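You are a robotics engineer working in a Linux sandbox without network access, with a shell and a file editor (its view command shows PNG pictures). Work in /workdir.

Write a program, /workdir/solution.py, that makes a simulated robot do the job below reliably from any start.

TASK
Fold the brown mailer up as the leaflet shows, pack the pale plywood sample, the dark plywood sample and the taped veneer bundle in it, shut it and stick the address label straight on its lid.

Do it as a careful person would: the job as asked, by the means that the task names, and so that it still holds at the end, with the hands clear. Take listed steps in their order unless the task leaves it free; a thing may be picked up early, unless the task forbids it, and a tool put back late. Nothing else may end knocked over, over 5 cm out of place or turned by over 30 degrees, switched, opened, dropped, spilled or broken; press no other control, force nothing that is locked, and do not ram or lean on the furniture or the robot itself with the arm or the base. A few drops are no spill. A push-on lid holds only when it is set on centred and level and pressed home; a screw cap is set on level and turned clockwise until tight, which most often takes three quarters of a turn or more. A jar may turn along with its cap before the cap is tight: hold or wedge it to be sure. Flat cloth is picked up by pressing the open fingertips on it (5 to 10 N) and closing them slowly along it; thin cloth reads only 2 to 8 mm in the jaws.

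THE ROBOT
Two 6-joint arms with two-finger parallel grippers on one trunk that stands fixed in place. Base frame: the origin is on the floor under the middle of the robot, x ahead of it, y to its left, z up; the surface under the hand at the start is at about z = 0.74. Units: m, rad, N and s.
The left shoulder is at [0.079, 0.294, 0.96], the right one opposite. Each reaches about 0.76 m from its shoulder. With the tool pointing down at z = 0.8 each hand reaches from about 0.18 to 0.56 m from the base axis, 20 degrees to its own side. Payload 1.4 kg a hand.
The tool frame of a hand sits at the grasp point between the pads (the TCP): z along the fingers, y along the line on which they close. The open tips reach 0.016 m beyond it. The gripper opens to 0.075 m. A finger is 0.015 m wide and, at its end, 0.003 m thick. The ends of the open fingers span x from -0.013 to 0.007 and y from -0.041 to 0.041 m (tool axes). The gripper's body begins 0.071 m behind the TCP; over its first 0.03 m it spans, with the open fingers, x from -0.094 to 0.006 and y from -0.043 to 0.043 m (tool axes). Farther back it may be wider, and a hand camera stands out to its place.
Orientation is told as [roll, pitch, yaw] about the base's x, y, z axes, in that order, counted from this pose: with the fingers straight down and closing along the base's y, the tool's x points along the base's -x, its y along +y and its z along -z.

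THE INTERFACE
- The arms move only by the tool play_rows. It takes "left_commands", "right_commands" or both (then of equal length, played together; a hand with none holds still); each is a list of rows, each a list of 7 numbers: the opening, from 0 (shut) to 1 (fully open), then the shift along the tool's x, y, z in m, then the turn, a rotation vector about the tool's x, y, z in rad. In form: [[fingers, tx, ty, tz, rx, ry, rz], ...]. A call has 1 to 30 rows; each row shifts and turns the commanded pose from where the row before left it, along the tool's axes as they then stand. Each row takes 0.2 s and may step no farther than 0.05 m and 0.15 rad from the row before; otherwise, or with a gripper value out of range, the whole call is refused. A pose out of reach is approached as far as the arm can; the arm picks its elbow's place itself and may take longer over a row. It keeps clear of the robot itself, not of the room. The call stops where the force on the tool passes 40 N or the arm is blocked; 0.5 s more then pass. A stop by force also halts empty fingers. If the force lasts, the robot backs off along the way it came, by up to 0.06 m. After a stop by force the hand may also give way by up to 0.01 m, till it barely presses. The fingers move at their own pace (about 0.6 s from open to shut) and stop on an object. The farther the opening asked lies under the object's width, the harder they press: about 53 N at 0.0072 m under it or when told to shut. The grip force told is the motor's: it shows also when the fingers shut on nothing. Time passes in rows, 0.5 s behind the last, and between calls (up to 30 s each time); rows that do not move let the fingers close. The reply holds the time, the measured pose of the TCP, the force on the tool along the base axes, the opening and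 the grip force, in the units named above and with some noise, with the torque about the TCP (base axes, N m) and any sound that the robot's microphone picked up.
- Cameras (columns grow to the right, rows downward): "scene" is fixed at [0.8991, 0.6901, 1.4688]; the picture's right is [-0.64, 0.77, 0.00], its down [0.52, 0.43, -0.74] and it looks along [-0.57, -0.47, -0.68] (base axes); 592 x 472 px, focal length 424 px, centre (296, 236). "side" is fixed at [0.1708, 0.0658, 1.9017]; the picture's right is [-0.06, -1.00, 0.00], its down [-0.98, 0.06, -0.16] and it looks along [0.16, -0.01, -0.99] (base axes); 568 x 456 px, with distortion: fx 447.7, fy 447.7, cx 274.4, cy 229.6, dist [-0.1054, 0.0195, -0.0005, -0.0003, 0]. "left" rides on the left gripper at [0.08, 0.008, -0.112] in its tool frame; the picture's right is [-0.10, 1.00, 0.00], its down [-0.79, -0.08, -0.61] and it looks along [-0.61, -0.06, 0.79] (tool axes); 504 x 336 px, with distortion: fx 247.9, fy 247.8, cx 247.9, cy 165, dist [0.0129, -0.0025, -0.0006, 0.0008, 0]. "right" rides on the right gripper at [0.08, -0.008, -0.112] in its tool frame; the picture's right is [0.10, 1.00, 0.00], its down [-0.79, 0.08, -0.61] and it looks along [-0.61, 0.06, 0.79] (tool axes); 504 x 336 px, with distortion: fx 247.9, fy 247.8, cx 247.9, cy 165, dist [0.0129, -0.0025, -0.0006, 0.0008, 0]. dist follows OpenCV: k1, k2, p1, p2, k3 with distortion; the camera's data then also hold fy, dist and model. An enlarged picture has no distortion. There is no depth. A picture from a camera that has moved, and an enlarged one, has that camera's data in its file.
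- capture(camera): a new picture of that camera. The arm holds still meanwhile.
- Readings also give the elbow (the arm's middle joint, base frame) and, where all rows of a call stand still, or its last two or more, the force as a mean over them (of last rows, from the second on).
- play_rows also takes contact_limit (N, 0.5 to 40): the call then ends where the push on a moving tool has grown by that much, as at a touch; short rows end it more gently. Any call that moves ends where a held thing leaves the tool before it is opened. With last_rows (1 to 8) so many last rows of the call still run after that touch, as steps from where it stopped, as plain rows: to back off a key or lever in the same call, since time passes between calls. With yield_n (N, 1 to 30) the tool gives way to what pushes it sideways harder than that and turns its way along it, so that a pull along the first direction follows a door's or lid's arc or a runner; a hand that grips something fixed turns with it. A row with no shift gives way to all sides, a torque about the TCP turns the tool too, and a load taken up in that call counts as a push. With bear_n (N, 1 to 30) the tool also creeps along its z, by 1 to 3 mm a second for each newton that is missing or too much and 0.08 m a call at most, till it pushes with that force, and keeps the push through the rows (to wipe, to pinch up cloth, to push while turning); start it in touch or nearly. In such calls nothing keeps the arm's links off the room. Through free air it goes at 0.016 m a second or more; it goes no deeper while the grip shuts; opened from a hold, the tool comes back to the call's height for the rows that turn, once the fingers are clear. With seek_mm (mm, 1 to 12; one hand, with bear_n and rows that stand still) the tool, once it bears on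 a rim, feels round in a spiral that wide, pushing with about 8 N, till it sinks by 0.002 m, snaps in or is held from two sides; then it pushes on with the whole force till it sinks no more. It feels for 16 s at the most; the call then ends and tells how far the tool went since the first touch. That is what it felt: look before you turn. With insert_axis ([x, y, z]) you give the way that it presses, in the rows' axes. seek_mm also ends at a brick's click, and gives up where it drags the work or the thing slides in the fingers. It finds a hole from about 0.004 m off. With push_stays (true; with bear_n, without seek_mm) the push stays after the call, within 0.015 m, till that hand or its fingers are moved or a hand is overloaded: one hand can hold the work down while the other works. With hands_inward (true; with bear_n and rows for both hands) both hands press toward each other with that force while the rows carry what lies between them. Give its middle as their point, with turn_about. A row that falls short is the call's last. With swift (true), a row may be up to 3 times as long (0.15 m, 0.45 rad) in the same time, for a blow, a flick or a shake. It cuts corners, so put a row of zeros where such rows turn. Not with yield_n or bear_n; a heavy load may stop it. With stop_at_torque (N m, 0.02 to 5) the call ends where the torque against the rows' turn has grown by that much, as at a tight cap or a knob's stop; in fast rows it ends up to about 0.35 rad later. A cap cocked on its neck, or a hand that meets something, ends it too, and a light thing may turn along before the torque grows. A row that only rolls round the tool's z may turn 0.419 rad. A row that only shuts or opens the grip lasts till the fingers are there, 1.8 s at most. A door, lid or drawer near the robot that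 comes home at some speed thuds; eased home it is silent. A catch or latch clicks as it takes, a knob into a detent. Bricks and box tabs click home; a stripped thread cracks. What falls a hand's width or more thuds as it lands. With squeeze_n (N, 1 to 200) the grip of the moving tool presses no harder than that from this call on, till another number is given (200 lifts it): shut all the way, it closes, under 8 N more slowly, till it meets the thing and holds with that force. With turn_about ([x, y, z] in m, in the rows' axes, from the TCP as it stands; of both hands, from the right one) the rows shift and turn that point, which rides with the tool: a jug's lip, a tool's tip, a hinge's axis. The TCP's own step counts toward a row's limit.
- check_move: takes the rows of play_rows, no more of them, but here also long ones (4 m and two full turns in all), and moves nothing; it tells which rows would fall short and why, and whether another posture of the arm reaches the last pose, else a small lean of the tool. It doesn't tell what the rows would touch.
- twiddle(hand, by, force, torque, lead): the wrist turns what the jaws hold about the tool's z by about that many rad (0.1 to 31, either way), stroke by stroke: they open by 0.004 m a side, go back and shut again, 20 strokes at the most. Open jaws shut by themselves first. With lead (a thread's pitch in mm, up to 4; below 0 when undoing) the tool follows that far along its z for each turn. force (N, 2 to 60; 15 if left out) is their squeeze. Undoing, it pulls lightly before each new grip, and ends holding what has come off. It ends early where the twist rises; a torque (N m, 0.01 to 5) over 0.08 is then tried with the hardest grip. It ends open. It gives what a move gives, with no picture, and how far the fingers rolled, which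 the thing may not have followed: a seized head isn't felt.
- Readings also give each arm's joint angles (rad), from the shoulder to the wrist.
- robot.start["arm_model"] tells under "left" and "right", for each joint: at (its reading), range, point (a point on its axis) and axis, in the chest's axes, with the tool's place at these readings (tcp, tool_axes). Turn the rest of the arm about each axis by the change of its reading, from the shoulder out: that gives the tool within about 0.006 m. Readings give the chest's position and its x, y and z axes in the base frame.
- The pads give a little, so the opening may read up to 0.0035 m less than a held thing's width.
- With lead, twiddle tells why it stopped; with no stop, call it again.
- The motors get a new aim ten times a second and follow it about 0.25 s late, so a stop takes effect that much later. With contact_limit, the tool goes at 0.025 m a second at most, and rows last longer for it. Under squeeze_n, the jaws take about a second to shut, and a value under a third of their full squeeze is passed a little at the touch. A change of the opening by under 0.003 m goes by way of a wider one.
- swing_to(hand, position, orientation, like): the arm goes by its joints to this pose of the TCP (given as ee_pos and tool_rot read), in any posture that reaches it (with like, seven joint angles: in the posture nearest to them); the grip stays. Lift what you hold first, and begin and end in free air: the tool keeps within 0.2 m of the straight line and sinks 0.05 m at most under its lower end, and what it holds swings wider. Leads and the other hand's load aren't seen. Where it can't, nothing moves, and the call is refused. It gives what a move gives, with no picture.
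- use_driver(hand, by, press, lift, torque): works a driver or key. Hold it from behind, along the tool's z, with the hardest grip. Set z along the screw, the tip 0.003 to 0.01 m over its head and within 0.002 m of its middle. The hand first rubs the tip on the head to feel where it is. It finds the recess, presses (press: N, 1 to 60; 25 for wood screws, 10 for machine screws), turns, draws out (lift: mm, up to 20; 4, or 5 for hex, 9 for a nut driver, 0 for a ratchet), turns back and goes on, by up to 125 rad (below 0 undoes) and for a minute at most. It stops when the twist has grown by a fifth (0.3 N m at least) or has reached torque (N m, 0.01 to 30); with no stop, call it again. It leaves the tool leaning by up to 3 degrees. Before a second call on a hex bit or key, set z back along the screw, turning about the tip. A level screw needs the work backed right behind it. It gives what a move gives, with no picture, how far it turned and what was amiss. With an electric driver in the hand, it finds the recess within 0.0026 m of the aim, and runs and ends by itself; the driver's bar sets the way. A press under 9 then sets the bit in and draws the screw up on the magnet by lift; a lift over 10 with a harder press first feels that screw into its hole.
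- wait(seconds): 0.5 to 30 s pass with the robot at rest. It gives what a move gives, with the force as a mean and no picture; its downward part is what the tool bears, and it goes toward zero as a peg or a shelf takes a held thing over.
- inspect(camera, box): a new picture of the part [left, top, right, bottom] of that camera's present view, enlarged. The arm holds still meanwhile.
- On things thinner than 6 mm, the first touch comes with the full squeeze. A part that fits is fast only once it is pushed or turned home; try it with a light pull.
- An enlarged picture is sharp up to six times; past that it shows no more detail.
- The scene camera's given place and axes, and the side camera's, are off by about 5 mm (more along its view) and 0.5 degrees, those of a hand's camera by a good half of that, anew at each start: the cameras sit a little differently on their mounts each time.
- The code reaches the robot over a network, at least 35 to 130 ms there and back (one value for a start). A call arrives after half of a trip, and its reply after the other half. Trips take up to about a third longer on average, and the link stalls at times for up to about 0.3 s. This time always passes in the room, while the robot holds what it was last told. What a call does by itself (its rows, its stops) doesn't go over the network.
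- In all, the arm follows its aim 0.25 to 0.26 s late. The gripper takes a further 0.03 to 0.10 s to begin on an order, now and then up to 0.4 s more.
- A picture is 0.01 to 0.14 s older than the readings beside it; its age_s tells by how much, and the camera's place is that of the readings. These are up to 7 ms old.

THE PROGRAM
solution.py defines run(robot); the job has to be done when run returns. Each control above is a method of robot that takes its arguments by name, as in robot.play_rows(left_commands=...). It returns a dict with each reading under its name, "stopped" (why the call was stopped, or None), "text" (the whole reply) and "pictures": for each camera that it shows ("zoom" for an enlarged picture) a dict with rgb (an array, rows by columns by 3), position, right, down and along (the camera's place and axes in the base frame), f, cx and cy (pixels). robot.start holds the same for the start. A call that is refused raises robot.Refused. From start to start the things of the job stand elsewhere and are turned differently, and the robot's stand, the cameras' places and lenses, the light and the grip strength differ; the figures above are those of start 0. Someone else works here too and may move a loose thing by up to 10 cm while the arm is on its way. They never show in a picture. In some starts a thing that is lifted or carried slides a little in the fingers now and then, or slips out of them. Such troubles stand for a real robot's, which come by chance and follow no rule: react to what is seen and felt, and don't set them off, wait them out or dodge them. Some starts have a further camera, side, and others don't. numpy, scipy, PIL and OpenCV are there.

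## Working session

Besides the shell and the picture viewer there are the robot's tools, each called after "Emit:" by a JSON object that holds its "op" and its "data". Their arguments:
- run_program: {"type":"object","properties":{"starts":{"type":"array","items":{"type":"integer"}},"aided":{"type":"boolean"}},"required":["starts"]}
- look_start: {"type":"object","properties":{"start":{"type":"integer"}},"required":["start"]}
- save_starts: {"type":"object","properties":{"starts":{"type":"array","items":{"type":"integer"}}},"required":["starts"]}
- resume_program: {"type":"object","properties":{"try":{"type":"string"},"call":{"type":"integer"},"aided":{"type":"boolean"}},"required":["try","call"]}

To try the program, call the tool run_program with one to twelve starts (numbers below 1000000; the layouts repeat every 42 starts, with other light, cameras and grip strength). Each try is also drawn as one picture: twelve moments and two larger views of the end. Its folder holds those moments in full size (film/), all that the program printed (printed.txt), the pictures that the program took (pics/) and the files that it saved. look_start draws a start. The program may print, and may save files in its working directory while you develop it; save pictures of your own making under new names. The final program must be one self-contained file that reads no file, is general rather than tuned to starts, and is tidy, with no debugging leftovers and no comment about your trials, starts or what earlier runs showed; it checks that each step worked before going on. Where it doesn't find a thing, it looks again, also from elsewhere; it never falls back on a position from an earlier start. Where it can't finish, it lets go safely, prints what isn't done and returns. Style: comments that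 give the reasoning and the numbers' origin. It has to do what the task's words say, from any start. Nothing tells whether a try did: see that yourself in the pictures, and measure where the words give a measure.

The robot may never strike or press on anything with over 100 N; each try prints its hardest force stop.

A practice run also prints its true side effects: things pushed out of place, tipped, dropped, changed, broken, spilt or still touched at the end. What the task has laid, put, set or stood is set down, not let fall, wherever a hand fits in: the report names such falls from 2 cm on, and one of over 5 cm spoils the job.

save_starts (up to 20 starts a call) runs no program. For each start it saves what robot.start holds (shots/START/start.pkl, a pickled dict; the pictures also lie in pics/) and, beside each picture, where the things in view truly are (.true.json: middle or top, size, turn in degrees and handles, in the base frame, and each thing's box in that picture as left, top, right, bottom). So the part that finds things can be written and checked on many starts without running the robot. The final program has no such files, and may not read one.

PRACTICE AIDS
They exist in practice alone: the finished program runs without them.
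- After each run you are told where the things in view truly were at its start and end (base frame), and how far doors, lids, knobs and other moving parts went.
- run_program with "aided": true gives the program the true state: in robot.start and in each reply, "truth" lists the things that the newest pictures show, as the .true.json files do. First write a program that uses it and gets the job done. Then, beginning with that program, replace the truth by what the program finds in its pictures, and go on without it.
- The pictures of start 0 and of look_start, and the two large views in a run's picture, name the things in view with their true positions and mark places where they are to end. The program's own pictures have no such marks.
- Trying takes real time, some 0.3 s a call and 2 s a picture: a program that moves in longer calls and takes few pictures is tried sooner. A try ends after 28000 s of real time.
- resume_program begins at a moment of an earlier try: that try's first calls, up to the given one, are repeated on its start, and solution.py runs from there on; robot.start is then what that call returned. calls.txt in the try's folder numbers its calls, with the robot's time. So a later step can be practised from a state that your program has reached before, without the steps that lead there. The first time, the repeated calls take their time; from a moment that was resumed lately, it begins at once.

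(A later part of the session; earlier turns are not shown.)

Emit:
{"op": "run_program", "data": {"starts": [33,75,117,37,79,41], "aided": true}}

```text
start 33: the program ran to its end; ended at 912 s after 604 calls; force stops 1, the hardest at 40 N; side effects: none; picture: runs/052_start33/film.png
truly, at the start (base frame, m): brown mailer middle [0.448, -0.004, 0.741], turned -111.0 degrees; pale plywood sample middle [0.435, 0.232, 0.749], turned 64.0 degrees; brown mailer inside top [0.452, -0.005, 0.743], turned -111.0 degrees; dark plywood sample middle [0.637, 0.325, 0.749], turned -10.0 degrees; taped veneer bundle middle [0.499, -0.497, 0.749], turned 51.0 degrees; address label middle [0.698, -0.405, 0.815], turned -107.0 degrees; brown mailer front wall middle [0.361, 0.029, 0.741], turned to 0.0 degrees (shut 90.0, open 0.0); brown mailer left front ear middle [0.407, 0.148, 0.741], turned to -0.0 degrees (shut 90.0, open 0.0); brown mailer left outer wall middle [0.495, 0.123, 0.741], turned to 0.0 degrees (shut 90.0, open 0.0); brown mailer right front ear middle [0.317, -0.09, 0.741], turned to -0.0 degrees (shut 90.0, open 0.0); brown mailer left wall top middle [0.508, 0.155, 0.741], turned to 0.0 degrees (shut 90.0, open 0.0); brown mailer left inner wall middle [0.52, 0.188, 0.741], turned to 0.0 degrees (shut 90.0, open 0.0); brown mailer right outer wall middle [0.4, -0.13, 0.741], turned to 0.0 degrees (shut 90.0, open 0.0); brown mailer back wall middle [0.535, -0.036, 0.741], turned to -0.0 degrees (shut 90.0, open 0.0); brown mailer left back ear middle [0.578, 0.083, 0.741], turned to 0.0 degrees (shut 90.0, open 0.0); brown mailer right wall top middle [0.388, -0.163, 0.741], turned to 0.0 degrees (shut 90.0, open 0.0)
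truly, at the end (base frame, m): brown mailer middle [0.426, 0.059, 0.741], turned -84.0 degrees; pale plywood sample middle [0.409, 0.435, 0.749], turned -179.0 degrees; brown mailer inside top [0.43, 0.059, 0.743], turned -84.0 degrees; dark plywood sample middle [0.637, 0.325, 0.749], turned -10.0 degrees; taped veneer bundle middle [0.499, -0.497, 0.749], turned 51.0 degrees; address label middle [0.698, -0.405, 0.815], turned -107.0 degrees; brown mailer left lid wing middle [0.485, 0.181, 0.865], turned to -0.0 degrees (shut 90.0, open 0.0); brown mailer left front ear middle [0.38, 0.154, 0.774], turned to 90.6 degrees (shut 90.0, open 0.0); brown mailer tuck flap middle [0.503, 0.066, 0.952], turned to -0.7 degrees (shut 90.0, open 0.0); brown mailer left inner wall middle [0.406, 0.262, 0.743], turned to -0.1 degrees (shut 90.0, open 0.0); brown mailer left wall top middle [0.41, 0.228, 0.742], turned to -0.1 degrees (shut 90.0, open 0.0); brown mailer left back ear middle [0.453, 0.16, 0.773], turned to 93.8 degrees (shut 90.0, open 0.0); brown mailer left outer wall middle [0.413, 0.193, 0.742], turned to 0.8 degrees (shut 90.0, open 0.0); brown mailer lid middle [0.496, 0.066, 0.864], turned to -0.5 degrees (shut 90.0, open 0.0); brown mailer front wall middle [0.362, 0.053, 0.773], turned to 85.0 degrees (shut 90.0, open 0.0); brown mailer right inner wall middle [0.438, -0.061, 0.808], turned to 66.0 degrees (shut 90.0, open 0.0)
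truly, parts that move: brown mailer front wall turns from 90 (shut) to 0 (open) degrees: 0 at the start, 0 to 141.9 on the way, 85 at the end; brown mailer left front ear turns from 90 (shut) to 0 (open) degrees: -0 at the start, -14.7 to 152.1 on the way, 90.6 at the end; brown mailer left outer wall turns from 90 (shut) to 0 (open) degrees: 0 at the start, 0 to 1.7 on the way, 0.8 at the end; brown mailer right front ear turns from 90 (shut) to 0 (open) degrees: -0 at the start, -14.7 to 166.1 on the way, 88.4 at the end; brown mailer left wall top turns from 90 (shut) to 0 (open) degrees: 0 at the start, -0.1 to 0 on the way, -0.1 at the end; brown mailer left inner wall turns from 90 (shut) to 0 (open) degrees: 0 at the start, -0.1 to 0 on the way, -0.1 at the end; brown mailer right outer wall turns from 90 (shut) to 0 (open) degrees: 0 at the start, -2.3 to 90.7 on the way, 45.7 at the end; brown mailer back wall turns from 90 (shut) to 0 (open) degrees: -0 at the start, -0 to 146.5 on the way, 86.1 at the end

start 75: the program ran to its end; ended at 533 s after 344 calls; force stops 0; side effects: none; picture: runs/052_start75/film.png
truly, at the start (base frame, m): brown mailer middle [0.448, -0.004, 0.741], turned -111.0 degrees; pale plywood sample middle [0.435, 0.232, 0.749], turned 64.0 degrees; brown mailer inside top [0.452, -0.005, 0.743], turned -111.0 degrees; dark plywood sample middle [0.637, 0.325, 0.749], turned -10.0 degrees; taped veneer bundle middle [0.499, -0.497, 0.749], turned 51.0 degrees; address label middle [0.698, -0.405, 0.815], turned -107.0 degrees; brown mailer left front ear middle [0.407, 0.148, 0.741], turned to -0.0 degrees (shut 90.0, open 0.0); brown mailer front wall middle [0.361, 0.029, 0.741], turned to 0.0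 degrees (shut 90.0, open 0.0); brown mailer left outer wall middle [0.495, 0.123, 0.741], turned to 0.0 degrees (shut 90.0, open 0.0); brown mailer left wall top middle [0.508, 0.155, 0.741], turned to 0.0 degrees (shut 90.0, open 0.0); brown mailer left inner wall middle [0.52, 0.188, 0.741], turned to 0.0 degrees (shut 90.0, open 0.0); brown mailer right front ear middle [0.317, -0.09, 0.741], turned to -0.0 degrees (shut 90.0, open 0.0); brown mailer left back ear middle [0.578, 0.083, 0.741], turned to 0.0 degrees (shut 90.0, open 0.0); brown mailer right outer wall middle [0.4, -0.13, 0.741], turned to 0.0 degrees (shut 90.0, open 0.0); brown mailer back wall middle [0.535, -0.036, 0.741], turned to -0.0 degrees (shut 90.0, open 0.0); brown mailer right wall top middle [0.388, -0.163, 0.741], turned to 0.0 degrees (shut 90.0, open 0.0)
truly, at the end (base frame, m): brown mailer middle [0.425, 0.003, 0.741], turned -89.0 degrees; pale plywood sample middle [0.453, 0.309, 0.749], turned 63.0 degrees; brown mailer inside top [0.429, 0.003, 0.743], turned -89.0 degrees; dark plywood sample middle [0.637, 0.325, 0.749], turned -10.0 degrees; taped veneer bundle middle [0.499, -0.497, 0.749], turned 51.0 degrees; address label middle [0.698, -0.405, 0.815], turned -107.0 degrees; brown mailer left front ear middle [0.355, 0.128, 0.771], turned to -7.3 degrees (shut 90.0, open 0.0); brown mailer left lid wing middle [0.497, 0.12, 0.865], turned to -0.0 degrees (shut 90.0, open 0.0); brown mailer right front ear middle [0.36, -0.126, 0.771], turned to -7.3 degrees (shut 90.0, open 0.0); brown mailer right lid wing middle [0.501, -0.111, 0.865], turned to 1.2 degrees (shut 90.0, open 0.0); brown mailer left inner wall middle [0.421, 0.207, 0.743], turned to -0.0 degrees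 (shut 90.0, open 0.0); brown mailer left wall top middle [0.422, 0.173, 0.742], turned to -0.1 degrees (shut 90.0, open 0.0); brown mailer right inner wall middle [0.43, -0.201, 0.742], turned to 0.1 degrees (shut 90.0, open 0.0); brown mailer tuck flap middle [0.508, 0.004, 0.951], turned to -1.2 degrees (shut 90.0, open 0.0); brown mailer left outer wall middle [0.423, 0.138, 0.742], turned to 0.7 degrees (shut 90.0, open 0.0); brown mailer right wall top middle [0.429, -0.167, 0.742], turned to 0.7 degrees (shut 90.0, open 0.0)
truly, parts that move: brown mailer left front ear turns from 90 (shut) to 0 (open) degrees: -0 at the start, -18.7 to 4.4 on the way, -7.3 at the end; brown mailer front wall turns from 90 (shut) to 0 (open) degrees: 0 at the start, -0.9 to 143 on the way, 84.9 at the end; brown mailer left outer wall turns from 90 (shut) to 0 (open) degrees: 0 at the start, 0 to 1.3 on the way, 0.7 at the end; brown mailer left wall top turns from 90 (shut) to 0 (open) degrees: 0 at the start, -0.1 to 0 on the way, -0.1 at the end; brown mailer left inner wall turns from 90 (shut) to 0 (open) degrees: 0 at the start, 0 to 0 on the way, -0 at the end; brown mailer right front ear turns from 90 (shut) to 0 (open) degrees: -0 at the start, -18.7 to 0.1 on the way, -7.3 at the end; brown mailer left back ear turns from 90 (shut) to 0 (open) degrees: 0 at the start, -8.7 to 0 on the way, -8.6 at the end; brown mailer right outer wall turns from 90 (shut) to 0 (open) degrees: 0 at the start, -0.9 to 0.8 on the way, 0 at the end

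start 117: the program ran to its end; ended at 770 s after 538 calls; force stops 0; side effects: none; picture: runs/052_start117/film.png
truly, at the start (base frame, m): brown mailer middle [0.448, -0.004, 0.741], turned -111.0 degrees; pale plywood sample middle [0.435, 0.232, 0.749], turned 64.0 degrees; brown mailer inside top [0.452, -0.005, 0.743], turned -111.0 degrees; dark plywood sample middle [0.637, 0.325, 0.749], turned -10.0 degrees; taped veneer bundle middle [0.499, -0.497, 0.749], turned 51.0 degrees; address label middle [0.698, -0.405, 0.815], turned -107.0 degrees; brown mailer right inner wall middle [0.376, -0.195, 0.741], turned to 0.0 degrees (shut 90.0, open 0.0); brown mailer front wall middle [0.361, 0.029, 0.741], turned to 0.0 degrees (shut 90.0, open 0.0); brown mailer right wall top middle [0.388, -0.163, 0.741], turned to 0.0 degrees (shut 90.0, open 0.0); brown mailer left front ear middle [0.407, 0.148, 0.741], turned to -0.0 degrees (shut 90.0, open 0.0); brown mailer right outer wall middle [0.4, -0.13, 0.741], turned to 0.0 degrees (shut 90.0, open 0.0); brown mailer right front ear middle [0.317, -0.09, 0.741], turned to -0.0 degrees (shut 90.0, open 0.0); brown mailer left outer wall middle [0.495, 0.123, 0.741], turned to 0.0 degrees (shut 90.0, open 0.0); brown mailer right back ear middle [0.489, -0.155, 0.741], turned to 0.0 degrees (shut 90.0, open 0.0); brown mailer left wall top middle [0.508, 0.155, 0.741], turned to 0.0 degrees (shut 90.0, open 0.0); brown mailer left inner wall middle [0.52, 0.188, 0.741], turned to 0.0 degrees (shut 90.0, open 0.0)
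truly, at the end (base frame, m): brown mailer middle [0.415, -0.041, 0.741], turned -85.0 degrees; pale plywood sample middle [0.409, 0.436, 0.749], turned -180.0 degrees; brown mailer inside top [0.419, -0.041, 0.743], turned -85.0 degrees; dark plywood sample middle [0.637, 0.325, 0.749], turned -10.0 degrees; taped veneer bundle middle [0.499, -0.497, 0.749], turned 51.0 degrees; address label middle [0.698, -0.405, 0.815], turned -107.0 degrees; brown mailer left inner wall middle [0.4, 0.132, 0.79], turned to 56.3 degrees (shut 90.0, open 0.0); brown mailer right lid wing middle [0.501, -0.15, 0.864], turned to 0.9 degrees (shut 90.0, open 0.0); brown mailer right front ear middle [0.388, -0.141, 0.773], turned to 95.1 degrees (shut 90.0, open 0.0); brown mailer left lid wing middle [0.482, 0.08, 0.864], turned to -1.4 degrees (shut 90.0, open 0.0); brown mailer tuck flap middle [0.504, -0.034, 0.95], turned to -0.9 degrees (shut 90.0, open 0.0); brown mailer left wall top middle [0.4, 0.126, 0.758], turned to 14.9 degrees (shut 90.0, open 0.0); brown mailer left front ear middle [0.369, 0.063, 0.773], turned to 74.2 degrees (shut 90.0, open 0.0); brown mailer right inner wall middle [0.432, -0.245, 0.742], turned to -0.0 degrees (shut 90.0, open 0.0); brown mailer right wall top middle [0.429, -0.21, 0.742], turned to 0.1 degrees (shut 90.0, open 0.0); brown mailer front wall middle [0.352, -0.047, 0.773], turned to 87.3 degrees (shut 90.0, open 0.0)
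truly, parts that move: brown mailer right inner wall turns from 90 (shut) to 0 (open) degrees: 0 at the start, 0 to 0 on the way, -0 at the end; brown mailer front wall turns from 90 (shut) to 0 (open) degrees: 0 at the start, -0.1 to 147.8 on the way, 87.3 at the end; brown mailer right wall top turns from 90 (shut) to 0 (open) degrees: 0 at the start, 0 to 0.2 on the way, 0.1 at the end; brown mailer left front ear turns from 90 (shut) to 0 (open) degrees: -0 at the start, -31.5 to 154.1 on the way, 74.2 at the end; brown mailer right outer wall turns from 90 (shut) to 0 (open) degrees: 0 at the start, 0 to 0.9 on the way, 0.4 at the end; brown mailer right front ear turns from 90 (shut) to 0 (open) degrees: -0 at the start, -31.5 to 159.4 on the way, 95.1 at the end; brown mailer left outer wall turns from 90 (shut) to 0 (open) degrees: 0 at the start, 0 to 90.6 on the way, 13.5 at the end; brown mailer right back ear turns from 90 (shut) to 0 (open) degrees: 0 at the start, -17.6 to 146 on the way, 86.7 at the end

start 37: the program ran to its end; ended at 432 s after 338 calls; force stops 2, the hardest at 43 N; side effects: sample box is still touched; sample box left dust is still touched; picture: runs/052_start37/film.png
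truly, at the start (base frame, m): brown mailer middle [0.433, 0.022, 0.741], turned -87.0 degrees; pale plywood sample middle [0.467, 0.347, 0.749], turned -161.0 degrees; brown mailer inside top [0.437, 0.022, 0.743], turned -87.0 degrees; dark plywood sample middle [0.479, 0.536, 0.749], turned 110.0 degrees; taped veneer bundle middle [0.36, -0.363, 0.749], turned -102.0 degrees; address label middle [0.64, -0.236, 0.815], turned -53.0 degrees; brown mailer right inner wall middle [0.444, -0.182, 0.741], turned to 0.0 degrees (shut 90.0, open 0.0); brown mailer right wall top middle [0.442, -0.148, 0.741], turned to 0.0 degrees (shut 90.0, open 0.0); brown mailer left inner wall middle [0.422, 0.226, 0.741], turned to 0.0 degrees (shut 90.0, open 0.0); brown mailer right front ear middle [0.348, -0.11, 0.741], turned to -0.0 degrees (shut 90.0, open 0.0); brown mailer right outer wall middle [0.44, -0.113, 0.741], turned to 0.0 degrees (shut 90.0, open 0.0); brown mailer left wall top middle [0.424, 0.192, 0.741], turned to 0.0 degrees (shut 90.0, open 0.0)
truly, at the end (base frame, m): brown mailer middle [0.478, -0.016, 0.741], turned -101.0 degrees; pale plywood sample middle [0.467, 0.347, 0.749], turned -161.0 degrees; brown mailer inside top [0.482, -0.017, 0.743], turned -101.0 degrees; dark plywood sample middle [0.479, 0.536, 0.749], turned 110.0 degrees; taped veneer bundle middle [0.36, -0.363, 0.749], turned -102.0 degrees; address label middle [0.64, -0.236, 0.815], turned -53.0 degrees; brown mailer back wall middle [0.554, -0.031, 0.769], turned to 59.8 degrees (shut 90.0, open 0.0); brown mailer left back ear middle [0.578, 0.094, 0.767], turned to -0.5 degrees (shut 90.0, open 0.0); brown mailer left outer wall middle [0.504, 0.116, 0.742], turned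 to 0.2 degrees (shut 90.0, open 0.0); brown mailer front wall middle [0.388, 0.001, 0.751], turned to 17.3 degrees (shut 90.0, open 0.0); brown mailer lid middle [0.599, -0.04, 0.847], turned to -0.6 degrees (shut 90.0, open 0.0); brown mailer left wall top middle [0.511, 0.15, 0.742], turned to -0.0 degrees (shut 90.0, open 0.0); brown mailer left lid wing middle [0.622, 0.073, 0.848], turned to -0.1 degrees (shut 90.0, open 0.0); brown mailer right front ear middle [0.365, -0.124, 0.75], turned to -0.3 degrees (shut 90.0, open 0.0); brown mailer left front ear middle [0.414, 0.126, 0.751], turned to 0.1 degrees (shut 90.0, open 0.0); brown mailer left inner wall middle [0.517, 0.184, 0.742], turned to -0.0 degrees (shut 90.0, open 0.0)
truly, parts that move: brown mailer right inner wall turns from 90 (shut) to 0 (open) degrees: 0 at the start, 0 to 0 on the way, -0 at the end; brown mailer right wall top turns from 90 (shut) to 0 (open) degrees: 0 at the start, 0 to 0.3 on the way, 0.2 at the end; brown mailer left inner wall turns from 90 (shut) to 0 (open) degrees: 0 at the start, 0 to 0 on the way, -0 at the end; brown mailer right front ear turns from 90 (shut) to 0 (open) degrees: -0 at the start, -0.3 to 0.1 on the way, -0.3 at the end; brown mailer right outer wall turns from 90 (shut) to 0 (open) degrees: 0 at the start, 0 to 2.3 on the way, 1.8 at the end; brown mailer left wall top turns from 90 (shut) to 0 (open) degrees: 0 at the start, 0 to 0.1 on the way, -0 at the end; brown mailer left outer wall turns from 90 (shut) to 0 (open) degrees: 0 at the start, 0 to 2 on the way, 0.2 at the end; brown mailer left front ear turns from 90 (shut) to 0 (open) degrees: -0 at the start, -0 to 0.7 on the way, 0.1 at the end

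start 79: the program ran to its end; ended at 546 s after 357 calls; force stops 1, the hardest at 40 N; side effects: none; picture: runs/052_start79/film.png
truly, at the start (base frame, m): brown mailer middle [0.433, 0.022, 0.741], turned -87.0 degrees; pale plywood sample middle [0.467, 0.347, 0.749], turned -161.0 degrees; brown mailer inside top [0.437, 0.022, 0.743], turned -87.0 degrees; dark plywood sample middle [0.479, 0.536, 0.749], turned 110.0 degrees; taped veneer bundle middle [0.36, -0.363, 0.749], turned -102.0 degrees; address label middle [0.64, -0.236, 0.815], turned -53.0 degrees; brown mailer left front ear middle [0.334, 0.144, 0.741], turned to -0.0 degrees (shut 90.0, open 0.0); brown mailer left outer wall middle [0.425, 0.157, 0.741], turned to 0.0 degrees (shut 90.0, open 0.0); brown mailer left wall top middle [0.424, 0.192, 0.741], turned to 0.0 degrees (shut 90.0, open 0.0); brown mailer front wall middle [0.34, 0.017, 0.741], turned to 0.0 degrees (shut 90.0, open 0.0); brown mailer left inner wall middle [0.422, 0.226, 0.741], turned to 0.0 degrees (shut 90.0, open 0.0); brown mailer right front ear middle [0.348, -0.11, 0.741], turned to -0.0 degrees (shut 90.0, open 0.0); brown mailer left back ear middle [0.517, 0.154, 0.741], turned to 0.0 degrees (shut 90.0, open 0.0); brown mailer right outer wall middle [0.44, -0.113, 0.741], turned to 0.0 degrees (shut 90.0, open 0.0); brown mailer right wall top middle [0.442, -0.148, 0.741], turned to 0.0 degrees (shut 90.0, open 0.0); brown mailer right inner wall middle [0.444, -0.182, 0.741], turned to 0.0 degrees (shut 90.0, open 0.0)
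truly, at the end (base frame, m): brown mailer middle [0.467, 0.008, 0.741], turned -87.0 degrees; pale plywood sample middle [0.467, 0.347, 0.749], turned -161.0 degrees; brown mailer inside top [0.471, 0.008, 0.743], turned -87.0 degrees; dark plywood sample middle [0.479, 0.536, 0.749], turned 110.0 degrees; taped veneer bundle middle [0.36, -0.363, 0.749], turned -102.0 degrees; address label middle [0.64, -0.236, 0.815], turned -53.0 degrees; brown mailer left front ear middle [0.392, 0.131, 0.771], turned to -10.5 degrees (shut 90.0, open 0.0); brown mailer right front ear middle [0.405, -0.123, 0.771], turned to -10.5 degrees (shut 90.0, open 0.0); brown mailer left inner wall middle [0.457, 0.211, 0.742], turned to -0.0 degrees (shut 90.0, open 0.0); brown mailer left wall top middle [0.459, 0.177, 0.742], turned to -0.0 degrees (shut 90.0, open 0.0); brown mailer left outer wall middle [0.461, 0.142, 0.742], turned to 0.4 degrees (shut 90.0, open 0.0); brown mailer right inner wall middle [0.477, -0.196, 0.742], turned to -0.0 degrees (shut 90.0, open 0.0); brown mailer left lid wing middle [0.572, 0.128, 0.855], turned to -1.3 degrees (shut 90.0, open 0.0); brown mailer right wall top middle [0.476, -0.162, 0.742], turned to 0.1 degrees (shut 90.0, open 0.0); brown mailer front wall middle [0.403, 0.004, 0.773], turned to 85.0 degrees (shut 90.0, open 0.0); brown mailer right outer wall middle [0.474, -0.127, 0.742], turned to 0.0 degrees (shut 90.0, open 0.0)
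truly, parts that move: brown mailer left front ear turns from 90 (shut) to 0 (open) degrees: -0 at the start, -24 to 0.5 on the way, -10.5 at the end; brown mailer left outer wall turns from 90 (shut) to 0 (open) degrees: 0 at the start, 0 to 1.5 on the way, 0.4 at the end; brown mailer left wall top turns from 90 (shut) to 0 (open) degrees: 0 at the start, 0 to 0 on the way, -0 at the end; brown mailer front wall turns from 90 (shut) to 0 (open) degrees: 0 at the start, 0 to 145 on the way, 85 at the end; brown mailer left inner wall turns from 90 (shut) to 0 (open) degrees: 0 at the start, 0 to 0 on the way, -0 at the end; brown mailer right front ear turns from 90 (shut) to 0 (open) degrees: -0 at the start, -24 to -0 on the way, -10.5 at the end; brown mailer left back ear turns from 90 (shut) to 0 (open) degrees: 0 at the start, -18.5 to 2.7 on the way, -6 at the end; brown mailer right outer wall turns from 90 (shut) to 0 (open) degrees: 0 at the start, -0.4 to 3.8 on the way, 0 at the end

start 41: the program ran to its end; ended at 915 s after 592 calls; force stops 0; side effects: none; picture: runs/052_start41/film.png
truly, at the start (base frame, m): brown mailer middle [0.462, -0.021, 0.741], turned -88.0 degrees; pale plywood sample middle [0.571, 0.234, 0.749], turned 124.0 degrees; brown mailer inside top [0.466, -0.02, 0.743], turned -88.0 degrees; dark plywood sample middle [0.401, 0.331, 0.749], turned 1.0 degrees; taped veneer bundle middle [0.371, -0.337, 0.749], turned 48.0 degrees; address label middle [0.66, -0.33, 0.815], turned -74.0 degrees; brown mailer left front ear middle [0.367, 0.104, 0.741], turned to -0.0 degrees (shut 90.0, open 0.0); brown mailer front wall middle [0.369, -0.023, 0.741], turned to 0.0 degrees (shut 90.0, open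 0.0); brown mailer left outer wall middle [0.458, 0.114, 0.741], turned to 0.0 degrees (shut 90.0, open 0.0); brown mailer left wall top middle [0.457, 0.149, 0.741], turned to 0.0 degrees (shut 90.0, open 0.0); brown mailer left inner wall middle [0.456, 0.184, 0.741], turned to 0.0 degrees (shut 90.0, open 0.0); brown mailer right front ear middle [0.374, -0.15, 0.741], turned to -0.0 degrees (shut 90.0, open 0.0); brown mailer left back ear middle [0.55, 0.109, 0.741], turned to 0.0 degrees (shut 90.0, open 0.0); brown mailer right outer wall middle [0.466, -0.155, 0.741], turned to 0.0 degrees (shut 90.0, open 0.0); brown mailer right wall top middle [0.467, -0.19, 0.741], turned to 0.0 degrees (shut 90.0, open 0.0); brown mailer right inner wall middle [0.468, -0.225, 0.741], turned to 0.0 degrees (shut 90.0, open 0.0)
truly, at the end (base frame, m): brown mailer middle [0.397, 0.048, 0.741], turned -89.0 degrees; pale plywood sample middle [0.416, 0.436, 0.749], turned -180.0 degrees; brown mailer inside top [0.401, 0.048, 0.743], turned -89.0 degrees; dark plywood sample middle [0.401, 0.331, 0.749], turned 1.0 degrees; taped veneer bundle middle [0.371, -0.337, 0.749], turned 48.0 degrees; address label middle [0.66, -0.33, 0.815], turned -74.0 degrees; brown mailer left lid wing middle [0.466, 0.164, 0.865], turned to 0.9 degrees (shut 90.0, open 0.0); brown mailer tuck flap middle [0.474, 0.048, 0.952], turned to -1.0 degrees (shut 90.0, open 0.0); brown mailer left front ear middle [0.361, 0.145, 0.773], turned to 95.1 degrees (shut 90.0, open 0.0); brown mailer right wall top middle [0.399, -0.095, 0.794], turned to 36.6 degrees (shut 90.0, open 0.0); brown mailer right inner wall middle [0.399, -0.067, 0.81], turned to 68.0 degrees (shut 90.0, open 0.0);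 brown mailer left inner wall middle [0.395, 0.252, 0.743], turned to -0.1 degrees (shut 90.0, open 0.0); brown mailer right lid wing middle [0.468, -0.067, 0.865], turned to 1.1 degrees (shut 90.0, open 0.0); brown mailer left wall top middle [0.396, 0.217, 0.742], turned to -0.1 degrees (shut 90.0, open 0.0); brown mailer left back ear middle [0.432, 0.148, 0.773], turned to 90.6 degrees (shut 90.0, open 0.0); brown mailer left outer wall middle [0.396, 0.183, 0.742], turned to 0.6 degrees (shut 90.0, open 0.0)
truly, parts that move: brown mailer left front ear turns from 90 (shut) to 0 (open) degrees: -0 at the start, -31.8 to 159.2 on the way, 95.1 at the end; brown mailer front wall turns from 90 (shut) to 0 (open) degrees: 0 at the start, 0 to 147.8 on the way, 88 at the end; brown mailer left outer wall turns from 90 (shut) to 0 (open) degrees: 0 at the start, 0 to 1.3 on the way, 0.6 at the end; brown mailer left wall top turns from 90 (shut) to 0 (open) degrees: 0 at the start, -0.1 to 0 on the way, -0.1 at the end; brown mailer left inner wall turns from 90 (shut) to 0 (open) degrees: 0 at the start, -0.1 to 0 on the way, -0.1 at the end; brown mailer right front ear turns from 90 (shut) to 0 (open) degrees: -0 at the start, -31.8 to 156.5 on the way, 88.8 at the end; brown mailer left back ear turns from 90 (shut) to 0 (open) degrees: 0 at the start, -24.9 to 152.2 on the way, 90.6 at the end; brown mailer right outer wall turns from 90 (shut) to 0 (open) degrees: 0 at the start, -0.5 to 90.6 on the way, 51.4 at the end
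```

```bash
cd /workdir; for s in 33 75 117 37 79 41; do echo == $s; grep -E "^(RETRY|FAIL|plan roll)" runs/052_start$s/log.txt; grep ^ANG runs/052_start$s/log.txt | tail -4 | cut -c1-230; done; awk '/^plan roll/{n++} n==1' runs/052_start33/log.txt | head -60 | cut -c1-170
```

```text
== 33
RETRY short
plan roll r 2.2 right [ 88. -12.  85.] [ 0.   0.3 -0.9] [ 0.  -0.9 -0.3] hold (-32, -40, -1)
plan roll r 2.2 right [ 88. -12.  85.] [ 0.   0.3 -0.9] [ 0.  -0.9 -0.3] hold (-32, -40, -1)
FAIL gave up
ANG 810.1 {'fw': 83, 'lfe': 91, 'rfe': 90, 'row': 51, 'bw': 83, 'lbe': 94, 'rwt': 39, 'riw': 66, 'rbe': 87}
ANG 850.2 {'fw': 85, 'lfe': 91, 'rfe': 90, 'row': 51, 'bw': 87, 'lbe': 94, 'rwt': 39, 'riw': 66, 'rbe': 87}
ANG 910.6 {'fw': 85, 'lfe': 91, 'rfe': 88, 'row': 46, 'bw': 86, 'lbe': 94, 'rwt': 39, 'riw': 66, 'rbe': 85}
ANG 910.6 {'fw': 85, 'lfe': 91, 'rfe': 88, 'row': 46, 'bw': 86, 'lbe': 94, 'rwt': 39, 'riw': 66, 'rbe': 85}
== 75
FAIL gave up
ANG 436.2 {'lfe': -7, 'fw': 85, 'rfe': -7, 'lbe': -9, 'bw': 83}
ANG 484.3 {'lfe': -7, 'fw': 85, 'rfe': -7, 'lbe': -9, 'bw': 84}
ANG 532.1 {'lfe': -7, 'fw': 85, 'rfe': -7, 'lbe': -9, 'bw': 84, 'rbe': 64}
ANG 532.1 {'lfe': -7, 'fw': 85, 'rfe': -7, 'lbe': -9, 'bw': 84, 'rbe': 64}
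== 117
plan roll l 2.2 left [-88. -12.  85.] [ 0.   0.3 -0.9] [ 0.  -0.9 -0.3] hold (32, 40, 1)
plan roll l 2.1 left [-88. -12.  85.] [ 0.   0.3 -0.9] [ 0.  -0.9 -0.3] hold (62, 30, 1)
FAIL gave up
ANG 678.0 {'fw': 88, 'lfe': 90, 'rfe': 95, 'low': 52, 'rbe': 87, 'lwt': 32, 'liw': 72, 'lbe': 88, 'bw': 81}
ANG 711.5 {'fw': 87, 'lfe': 90, 'rfe': 95, 'low': 52, 'rbe': 87, 'lwt': 32, 'liw': 72, 'lbe': 88, 'bw': 84}
ANG 769.5 {'fw': 87, 'lfe': 74, 'rfe': 95, 'low': 14, 'rbe': 87, 'lwt': 15, 'liw': 56, 'lbe': 77, 'bw': 83}
ANG 769.5 {'fw': 87, 'lfe': 74, 'rfe': 95, 'low': 14, 'rbe': 87, 'lwt': 15, 'liw': 56, 'lbe': 77, 'bw': 83}
== 37
RETRY stopped
RETRY short
FAIL short
ANG 306.2 {'rbe': -8, 'fw': 2, 'bw': 78}
ANG 331.8 {'rbe': -8, 'fw': 11, 'bw': 71}
ANG 375.5 {'rbe': -8, 'fw': 16, 'bw': 74}
ANG 431.2 {'rbe': -8, 'fw': 17, 'bw': 60}
== 79
FAIL gave up
ANG 446.7 {'lfe': -11, 'fw': 85, 'rfe': -11, 'lbe': -6, 'bw': 83}
ANG 494.5 {'lfe': -10, 'fw': 83, 'rfe': -10, 'lbe': -6, 'rbe': 60, 'bw': 83}
ANG 544.0 {'lfe': -10, 'fw': 85, 'rfe': -10, 'lbe': -6, 'rbe': 46, 'bw': 67}
ANG 544.0 {'lfe': -10, 'fw': 85, 'rfe': -10, 'lbe': -6, 'rbe': 46, 'bw': 67}
== 41
plan roll r 5.3 right [ 88. -12.  85.] [ 0.   0.5 -0.9] [ 0.  -0.9 -0.5] hold (-62, -30, -1)
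plan roll r 2.3 right [ 88. -12.  85.] [ 0.   0.3 -0.9] [ 0.  -0.9 -0.3] hold (-32, -40, -1)
FAIL gave up
ANG 820.8 {'lfe': 95, 'fw': 87, 'rfe': 90, 'lbe': 91, 'row': 51, 'rwt': 37, 'riw': 68, 'rbe': 89, 'bw': 82}
ANG 853.9 {'lfe': 95, 'fw': 87, 'rfe': 90, 'lbe': 91, 'row': 51, 'rwt': 36, 'riw': 68, 'rbe': 89, 'bw': 88}
ANG 914.5 {'lfe': 95, 'fw': 88, 'rfe': 89, 'lbe': 91, 'row': 51, 'rwt': 37, 'riw': 68, 'rbe': 87, 'bw': 86}
ANG 914.5 {'lfe': 95, 'fw': 88, 'rfe': 89, 'lbe': 91, 'row': 51, 'rwt': 37, 'riw': 68, 'rbe': 87, 'bw': 86}
plan roll r 2.2 right [ 88. -12.  85.] [ 0.   0.3 -0.9] [ 0.  -0.9 -0.3] hold (-32, -40, -1)
grab 753.1 L[-31 -62 33] d[0 3 -7] F[0 -1 0] o2 box[-1 1 2]1/0 fw=85
handle 754.5 L[-32 -61 34] d[-1 3 -6] F[-1 -1 13] o2 box[-2 1 2]1/0 
lift 756.7 L[-32 -61 67] d[0 3 -6] F[0 1 -2] o2 box[-2 -1 19]1/16 bw=81 fw=71
under 759.8 R[226 -18 5] d[3 -6 -2] F[1 1 0] box[-2 0 19]1/16 
lower 762.2 L[-34 -61 34] d[-2 2 -7] F[1 0 17] o2 R[215 -17 35] d[2 -5 0] F[0 1 -1] box[-5 1 2]2/0 fw=87 riw=7 row=14 rwt=8
roll0 763.0 R[215 -17 35] d[2 -5 0] F[1 1 -1] 
roll1 764.8 R[193 -16 74] d[0 -4 1] F[1 1 -2] row=32
roll2 766.8 R[153 -15 104] d[0 -3 0] F[1 0 -2] row=58
roll3 768.4 R[114 -12 116] d[-1 0 1] F[1 1 -2] row=79
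roll4 769.6 R[90 -10 118] d[-3 2 2] F[2 -2 3] o22 rbe=90 row=90
roll5 771.0 R[76 -8 111] d[0 4 2] F[1 0 2] o53 box[-5 1 1]2/0 riw=14 rwt=18
roll6 772.4 R[61 -11 88] d[2 1 -4] F[0 0 4] o70 rbe=93 rwt=51
roll7 774.9 R[57 -11 62] d[4 1 -1] F[0 -1 4] o58 riw=30 rwt=75
roll8 776.3 R[59 -14 35] d[-3 -2 -3] F[1 -2 2] o45 box[-5 1 2]2/0 rbe=89 rfe=94 riw=64 row=88 rwt=72
roll9 777.3 R[71 -14 26] d[-4 -2 0] F[1 -3 3] o30 box[-5 1 1]2/0 rfe=91 riw=84
roll10 778.1 R[83 -13 23] d[-3 -1 2] F[1 -4 3] o18 riw=98
roll11 779.4 R[86 -14 22] d[-4 -1 1] F[-3 0 1] o18 box[-5 1 2]2/0 riw=104 rwt=68
shut 781.4 L[-34 -61 34] d[-2 2 -7] F[2 0 15] o2 R[87 -13 22] d[-3 0 1] F[-3 1 1] o9 riw=111 row=90
hard 793.4 L[-34 -61 34] d[-2 2 -7] F[0 1 14] o2 R[88 -13 22] d[-3 -1 0] F[-2 1 1] o9 
down 795.2 R[88 -12 24] d[-1 0 3] F[1 0 14] o9 box[-5 1 1]2/0 
up 799.9 R[92 -15 82] d[4 -3 -3] F[0 0 -1] o24 box[-4 1 2]2/0 bw=83 rbe=87 riw=66 row=52 rwt=39
done 803.6 L[-65 -64 78] d[2 3 -4] F[1 1 -1] o28 R[91 -15 83] d[3 -3 -2] F[-1 0 -1] o24 box[-4 0 1]2/0 fw=83
ANG 810.1 {'fw': 83, 'lfe': 91, 'rfe': 90, 'row': 51, 'bw': 83, 'lbe': 94, 'rwt': 39, 'riw': 66, 'rbe': 87}
   no pose left 4
   no pose right 4
plan bw 2.1 left -80 hold [ 32.  -63.5  39.9] [ 0.   0.1 -1. ] 0
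grab 821.3 R[35 -67 39] d[4 0 -1] F[0 0 2] o3 box[-1 -2 1]0/0 
handle 822.7 R[34 -66 40] d[2 -2 0] F[1 -2 12] o3 box[-1 -2 2]0/0 fw=87
in 823.9 L[-166 90 86] d[1 2 -1] F[1 -4 2] 
in 825.1 L[-125 96 73] d[0 1 -3] F[-1 -1 2] 
in 826.1 L[-99 93 57] d[-1 -2 -5] F[1 -2 1] 
in 827.3 L[-81 77 51] d[-1 2 -3] F[0 -1 -1] 
bw80r52x0 828.1 L[-82 69 47] d[-2 -1 -8] F[-2 6 -2] bw=89
bw88r46x0 829.1 L[-81 66 47] d[-1 4 -4] F[-2 5 -1] bw=92
bw92r45x0 829.9 L[-81 66 46] d[-1 4 -4] F[-1 5 -1] 
bw92r45x0 830.7 L[-81 66 47] d[-1 4 -3] F[0 1 0] 
bw92r45x0 831.5 L[-81 66 46] d[-1 4 -4] F[-1 5 -1] 
bw92r45x1 832.3 L[-81 66 46] d[-1 4 -4] F[-1 6 0] 
bw92r45x1 833.1 L[-81 65 48] d[-1 2 -1] F[-1 1 1] box[-1 -2 3]0/1 
top 835.8 L[-81 65 48] d[-1 2 -1] F[-1 1 1] R[35 -65 40] d[3 -2 0] F[0 -2 13] o3 
out 837.4 L[-80 81 51] d[-2 2 -4] F[-1 3 -1] box[-1 -2 2]0/0 bw=87
ANG 850.2 {'fw': 85, 'lfe': 91, 'rfe': 90, 'row': 51, 'bw': 87, 'lbe': 94, 'rwt': 39, 'riw': 66, 'rbe': 87}
   no pose left 0
```

```bash
cd /workdir; awk '/^plan rbe/{n++} n==1' runs/052_start75/log.txt | head -32 | cut -c1-150; echo; awk '/^plan rbe/{n++} n==1' runs/052_start79/log.txt | head -28 | cut -c1-150;  echo; awk '/^plan rbe/{n++} n==1' runs/052_start41/log.txt | head -22 | cut -c1-150
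```

```text
plan rbe 4.6 right 150 hold [-32.  -63.5  39.9] [ 0.6  0.  -0.8] 0
grab 396.2 L[-31 -65 40] d[1 0 0] F[0 0 0] o3 box[0 0 2]1/0 
handle 397.6 L[-31 -63 40] d[0 1 1] F[-1 -1 14] o3 
in 399.1 R[146 104 35] d[0 0 1] F[0 1 1] 
in 400.1 R[146 87 36] d[0 -1 -2] F[1 3 -2] rbe=-6
rbe-9r49x0 401.3 R[148 67 42] d[-2 -2 -1] F[0 3 -1] bw=82 rbe=8
rbe16r49x0 402.4 R[143 51 50] d[-1 2 1] F[1 4 -2] box[0 0 4]1/2 bw=94 fw=89 rbe=14
rbe36r50x0 403.6 R[134 47 58] d[3 11 5] F[2 5 -1] box[0 -1 5]1/3 bw=98
rbe48r45x0 404.6 R[124 47 61] d[4 16 8] F[3 3 0] 
rbe59r39x1 405.5 R[109 49 62] d[-1 16 12] F[2 1 2] box[0 -1 4]0/2 
rbe81r31x1 406.7 R[95 55 51] d[-1 17 11] F[2 0 1] box[0 -1 2]0/0 bw=102
rbe114r21x0 408.1 R[94 70 35] d[9 22 11] F[6 3 1] box[-1 0 2]1/0 rbe=12
top 420.7 L[-31 -63 41] d[0 1 1] F[0 -2 14] o3 R[94 70 35] d[9 22 11] F[6 3 1] box[-2 0 2]1/0 
out 423.1 R[112 42 45] d[-4 24 16] F[-2 6 -1] box[3 -9 3]-4/1 
ANG 436.2 {'lfe': -7, 'fw': 85, 'rfe': -7, 'lbe': -9, 'bw': 83}
   no pose left 1
   no pose left 1

plan rbe 5.5 right 150 hold [-32.  -63.5  39.9] [ 0.5  0.  -0.9] 0
grab 407.9 L[-33 -59 47] d[-1 7 7] F[-1 -1 0] o3 box[0 9 2]1/0 fw=81
handle 409.3 L[-31 -58 47] d[-1 7 7] F[-2 -2 12] o3 fw=85
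in 411.1 R[148 106 32] d[3 0 1] F[1 -2 1] box[0 9 1]1/0 rbe=-9
in 412.1 R[148 95 37] d[3 5 1] F[0 5 0] bw=77 rbe=-2
rbe-14r52x0 413.1 R[149 76 39] d[-1 -1 -3] F[0 4 0] box[0 9 2]1/0 bw=87 rbe=10
rbe7r49x0 414.5 R[150 59 46] d[1 0 -2] F[2 5 -2] box[0 9 4]1/2 bw=97 fw=87 rbe=16
rbe26r53x0 415.7 R[133 45 56] d[-4 0 2] F[-1 2 -1] box[0 9 2]1/0 bw=87 fw=85 rbe=0
rbe53r48x0 417.1 R[113 26 53] d[-4 -5 -2] F[1 4 -2] bw=85
rbe81r53x-1 418.5 R[90 25 47] d[-3 -1 0] F[0 3 -2] 
rbe106r51x-1 419.8 R[70 34 37] d[-3 5 2] F[0 -3 1] 
rbe133r49x-1 421.0 R[59 45 26] d[-1 6 1] F[1 -2 0] bw=83
top 433.7 L[-32 -57 47] d[-1 8 7] F[0 0 12] o3 R[59 45 26] d[-1 6 1] F[1 -2 0] 
out 436.1 R[118 16 28] d[3 -4 -4] F[-1 1 -1] 
ANG 446.7 {'lfe': -11, 'fw': 85, 'rfe': -11, 'lbe': -6, 'bw': 83}
   no pose left 1
   no pose left 1

plan rbe 4.8 right 150 hold [-32.  -63.5  39.9] [ 0.6  0.  -0.8] 0
grab 425.4 L[-29 -64 39] d[3 0 0] F[-1 -1 1] o2 box[0 -2 2]0/0 
handle 426.7 L[-30 -64 39] d[1 0 -1] F[-1 -1 11] o2 box[0 -2 1]0/0 
in 428.3 R[142 109 36] d[0 2 3] F[0 -1 1] 
in 429.3 R[143 91 37] d[-1 0 0] F[0 2 -1] box[0 -2 2]0/0 rbe=-10
rbe-15r47x0 430.6 R[149 73 42] d[-2 0 0] F[1 5 -2] bw=83 rbe=2
rbe9r49x0 431.8 R[147 55 50] d[-1 2 2] F[0 3 -2] box[0 -2 4]0/2 bw=90 rbe=14
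rbe30r51x0 432.9 R[138 46 56] d[3 8 4] F[3 5 -2] box[0 -2 6]0/4 bw=96 fw=91 rbe=18
rbe44r48x0 433.9 R[129 46 61] d[5 16 8] F[3 5 1] box[0 -2 8]0/6 
rbe53r42x1 434.9 R[120 48 61] d[4 18 10] F[4 4 0] box[0 -2 7]0/5 
rbe63r34x1 435.9 R[109 53 58] d[1 17 10] F[3 0 2] box[0 -2 6]0/4 
rbe79r24x1 436.9 R[100 59 49] d[2 16 11] F[2 0 1] box[-1 -2 2]1/0 bw=99 fw=87 rbe=8
rbe105r15x1 438.0 R[95 67 37] d[3 17 11] F[4 3 0] box[-1 -2 1]1/0 bw=102 l=-2
top 450.7 L[-31 -64 39] d[0 0 -1] F[0 -2 13] o2 R[95 67 37] d[3 17 11] F[4 3 0] box[-1 -2 2]1/0 
out 453.3 R[111 41 43] d[-5 24 15] F[-2 7 -2] box[3 -11 2]-4/0 bw=105
ANG 466.7 {'lfe': -16, 'fw': 88, 'rfe': -16, 'lbe': -12, 'rbe': 3, 'bw': 86}
   no pose left 1
   no pose left 1
```

```bash
cd /workdir; grep -E "^(ANG|RETRY|plan|pinch|ear|drag|   !!)" runs/052_start37/log.txt | cut -c1-250; tail -22 runs/052_start37/log.txt | cut -c1-200; python3 tools/vz.py 052_start75 zoom -5: 3 560
```

```text
ANG 7.3 {}
drag 0.0 -1 [0.  0.  4.5] [ 0.  0. -1.]
drag 15.3 L[4 -5 5] d[2 7 1] F[-1 2 9] o72 box[0 -2 1]0/0 
ANG 20.4 {}
ear bw 1.3 right (1, 1, 1, 32) 60 hold [-44.  -22.    4.5] [ 0.  0. -1.] 56
   !! stopped in row 4 (right hand): the held thing left the tool; the commanded pose is now the measured one
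   !! stopped in row 4 (right hand): the held thing left the tool; the commanded pose is now the measured one
ANG 132.9 {'bw': 29}
plan bw 18.5 left -80 hold [-66.  -44.    4.5] [ 0.   0.7 -0.7] 0
ANG 192.6 {'bw': 84}
pinch fw 6.0 left top 36 beta 32 [ 50.  -57.    5.3] [-0.8  0.  -0.5]
ANG 214.5 {'rbe': -8, 'bw': 82}
pinch fw 5.2 left top 36 beta 26 [ 50.  -57.    4.9] [-0.9  0.  -0.4]
ANG 236.0 {'rbe': -8, 'bw': 80}
pinch fw 4.8 left top 36 beta 26 [ 50.  -57.    4.9] [-0.9  0.  -0.4]
ANG 257.2 {'rbe': -8, 'bw': 80}
pinch fw 4.8 left top 36 beta 26 [ 50.  -57.    4.9] [-0.9  0.  -0.4]
ANG 281.2 {'rbe': -8, 'bw': 79}
pinch fw 4.8 left top 36 beta 26 [ 50.  -57.    4.9] [-0.9  0.  -0.4]
ANG 306.2 {'rbe': -8, 'fw': 2, 'bw': 78}
pinch fw 4.8 left top 36 beta 26 [ 50.  -57.    4.9] [-0.9  0.  -0.4]
ANG 331.8 {'rbe': -8, 'fw': 11, 'bw': 71}
plan fw 20.7 left -45 hold [66.  44.   4.5] [-0.6  0.  -0.8] 0
   !! stopped in row 1 (left hand): the force on the tool passed its limit at 43 N (the readings are from after the stop); the commanded pose is now the measured one
   !! stopped in row 4 (right hand): the arm was blocked (hand on something outside); the commanded pose is now the measured one
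RETRY stopped
ANG 375.5 {'rbe': -8, 'fw': 16, 'bw': 74}
plan fw 11.4 right 45 hold [-22.   22.    4.5] [ 0.2  0.  -1. ] 0
   !! the left forearm leant on something, up to 12 N | stopped in row 4 (left hand): the arm was blocked (forearm on something outside); the commanded pose is now the measured one
   !! right hand out of reach, approached as far as the arm can: row 3 (row 3: the arm would meet the other arm; short by 0.015 m and 0.07 rad) | stopped in row 3 (left hand): the force on the tool passed its limit at 40 N (the readings are from afte
   !! right hand out of reach, approached as far as the arm can: row 2 (row 2: the arm would meet the other arm; short by 0.003 m and 0.017 rad)
RETRY short
   !! left hand out of reach, approached as far as the arm can: row 4 (row 4: the arm would meet the other arm; short by 0.005 m and 0.017 rad)
ANG 431.2 {'rbe': -8, 'fw': 17, 'bw': 60}
in 394.9 R[45 -140 8] d[1 -1 1] F[1 0 1] 
in 395.9 R[47 -120 5] d[1 -4 -2] F[-2 1 0] 
in 400.2 R[48 -111 23] d[3 -1 -1] F[1 -4 -3] box[5 -3 3]-1/1 fw=30
fw30r54x0 401.1 R[53 -101 32] d[9 5 1] F[1 -6 -1] box[8 2 5]1/3 fw=36
fw45r50x-1 402.6 R[51 -86 44] d[6 6 4] F[-1 -7 -1] box[9 4 12]3/10 low=2
fw66r49x-3 403.7 R[49 -66 50] d[4 9 4] F[0 -2 -1] box[10 9 21]3/18 fw=32
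fw89r49x-3 404.9 R[48 -47 53] d[3 9 4] F[1 -3 0] box[9 12 27]4/24 
fw109r53x-3 406.0 R[51 -27 47] d[6 12 1] F[-3 -2 -1] box[11 19 33]6/30 fw=27
fw130r57x-3 407.2 R[54 -24 30] d[9 -1 -6] F[0 -5 3] box[12 20 29]8/27 fw=30
fw146r47x-3 408.2 R[59 -22 20] d[14 -3 -8] F[4 -8 5] box[14 21 24]9/21 fw=38
top 423.8 L[-34 58 8] d[-10 36 3] F[1 4 16] R[59 -22 20] d[14 -3 -8] F[4 -8 5] box[13 22 23]9/21 
out 426.1 R[47 -66 57] d[1 8 3] F[-1 0 -2] box[14 21 22]9/19 fw=22
   !! right hand out of reach, approached as far as the arm can: row 3 (row 3: the arm would meet the other arm; short by 0.015 m and 0.07 rad) | stopped in row 3 (left hand): the force on the tool pa
 427.4 R[42 -86 93] d[0 0 0] F[0 0 1] box[14 17 1]8/0 fw=17
   q [ 57.  29. 111.  14. 120. -32.]
   !! right hand out of reach, approached as far as the arm can: row 2 (row 2: the arm would meet the other arm; short by 0.003 m and 0.017 rad)
 429.8 R[47 -99 94] d[1 4 -6] F[2 0 0] box[13 16 1]9/0 
RETRY short
   !! left hand out of reach, approached as far as the arm can: row 4 (row 4: the arm would meet the other arm; short by 0.005 m and 0.017 rad)
 431.2 L[-34 67 19] d[-3 13 14] F[-1 2 4] box[14 15 2]9/0 bw=60
FAIL short
ANG 431.2 {'rbe': -8, 'fw': 17, 'bw': 60}
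5
```

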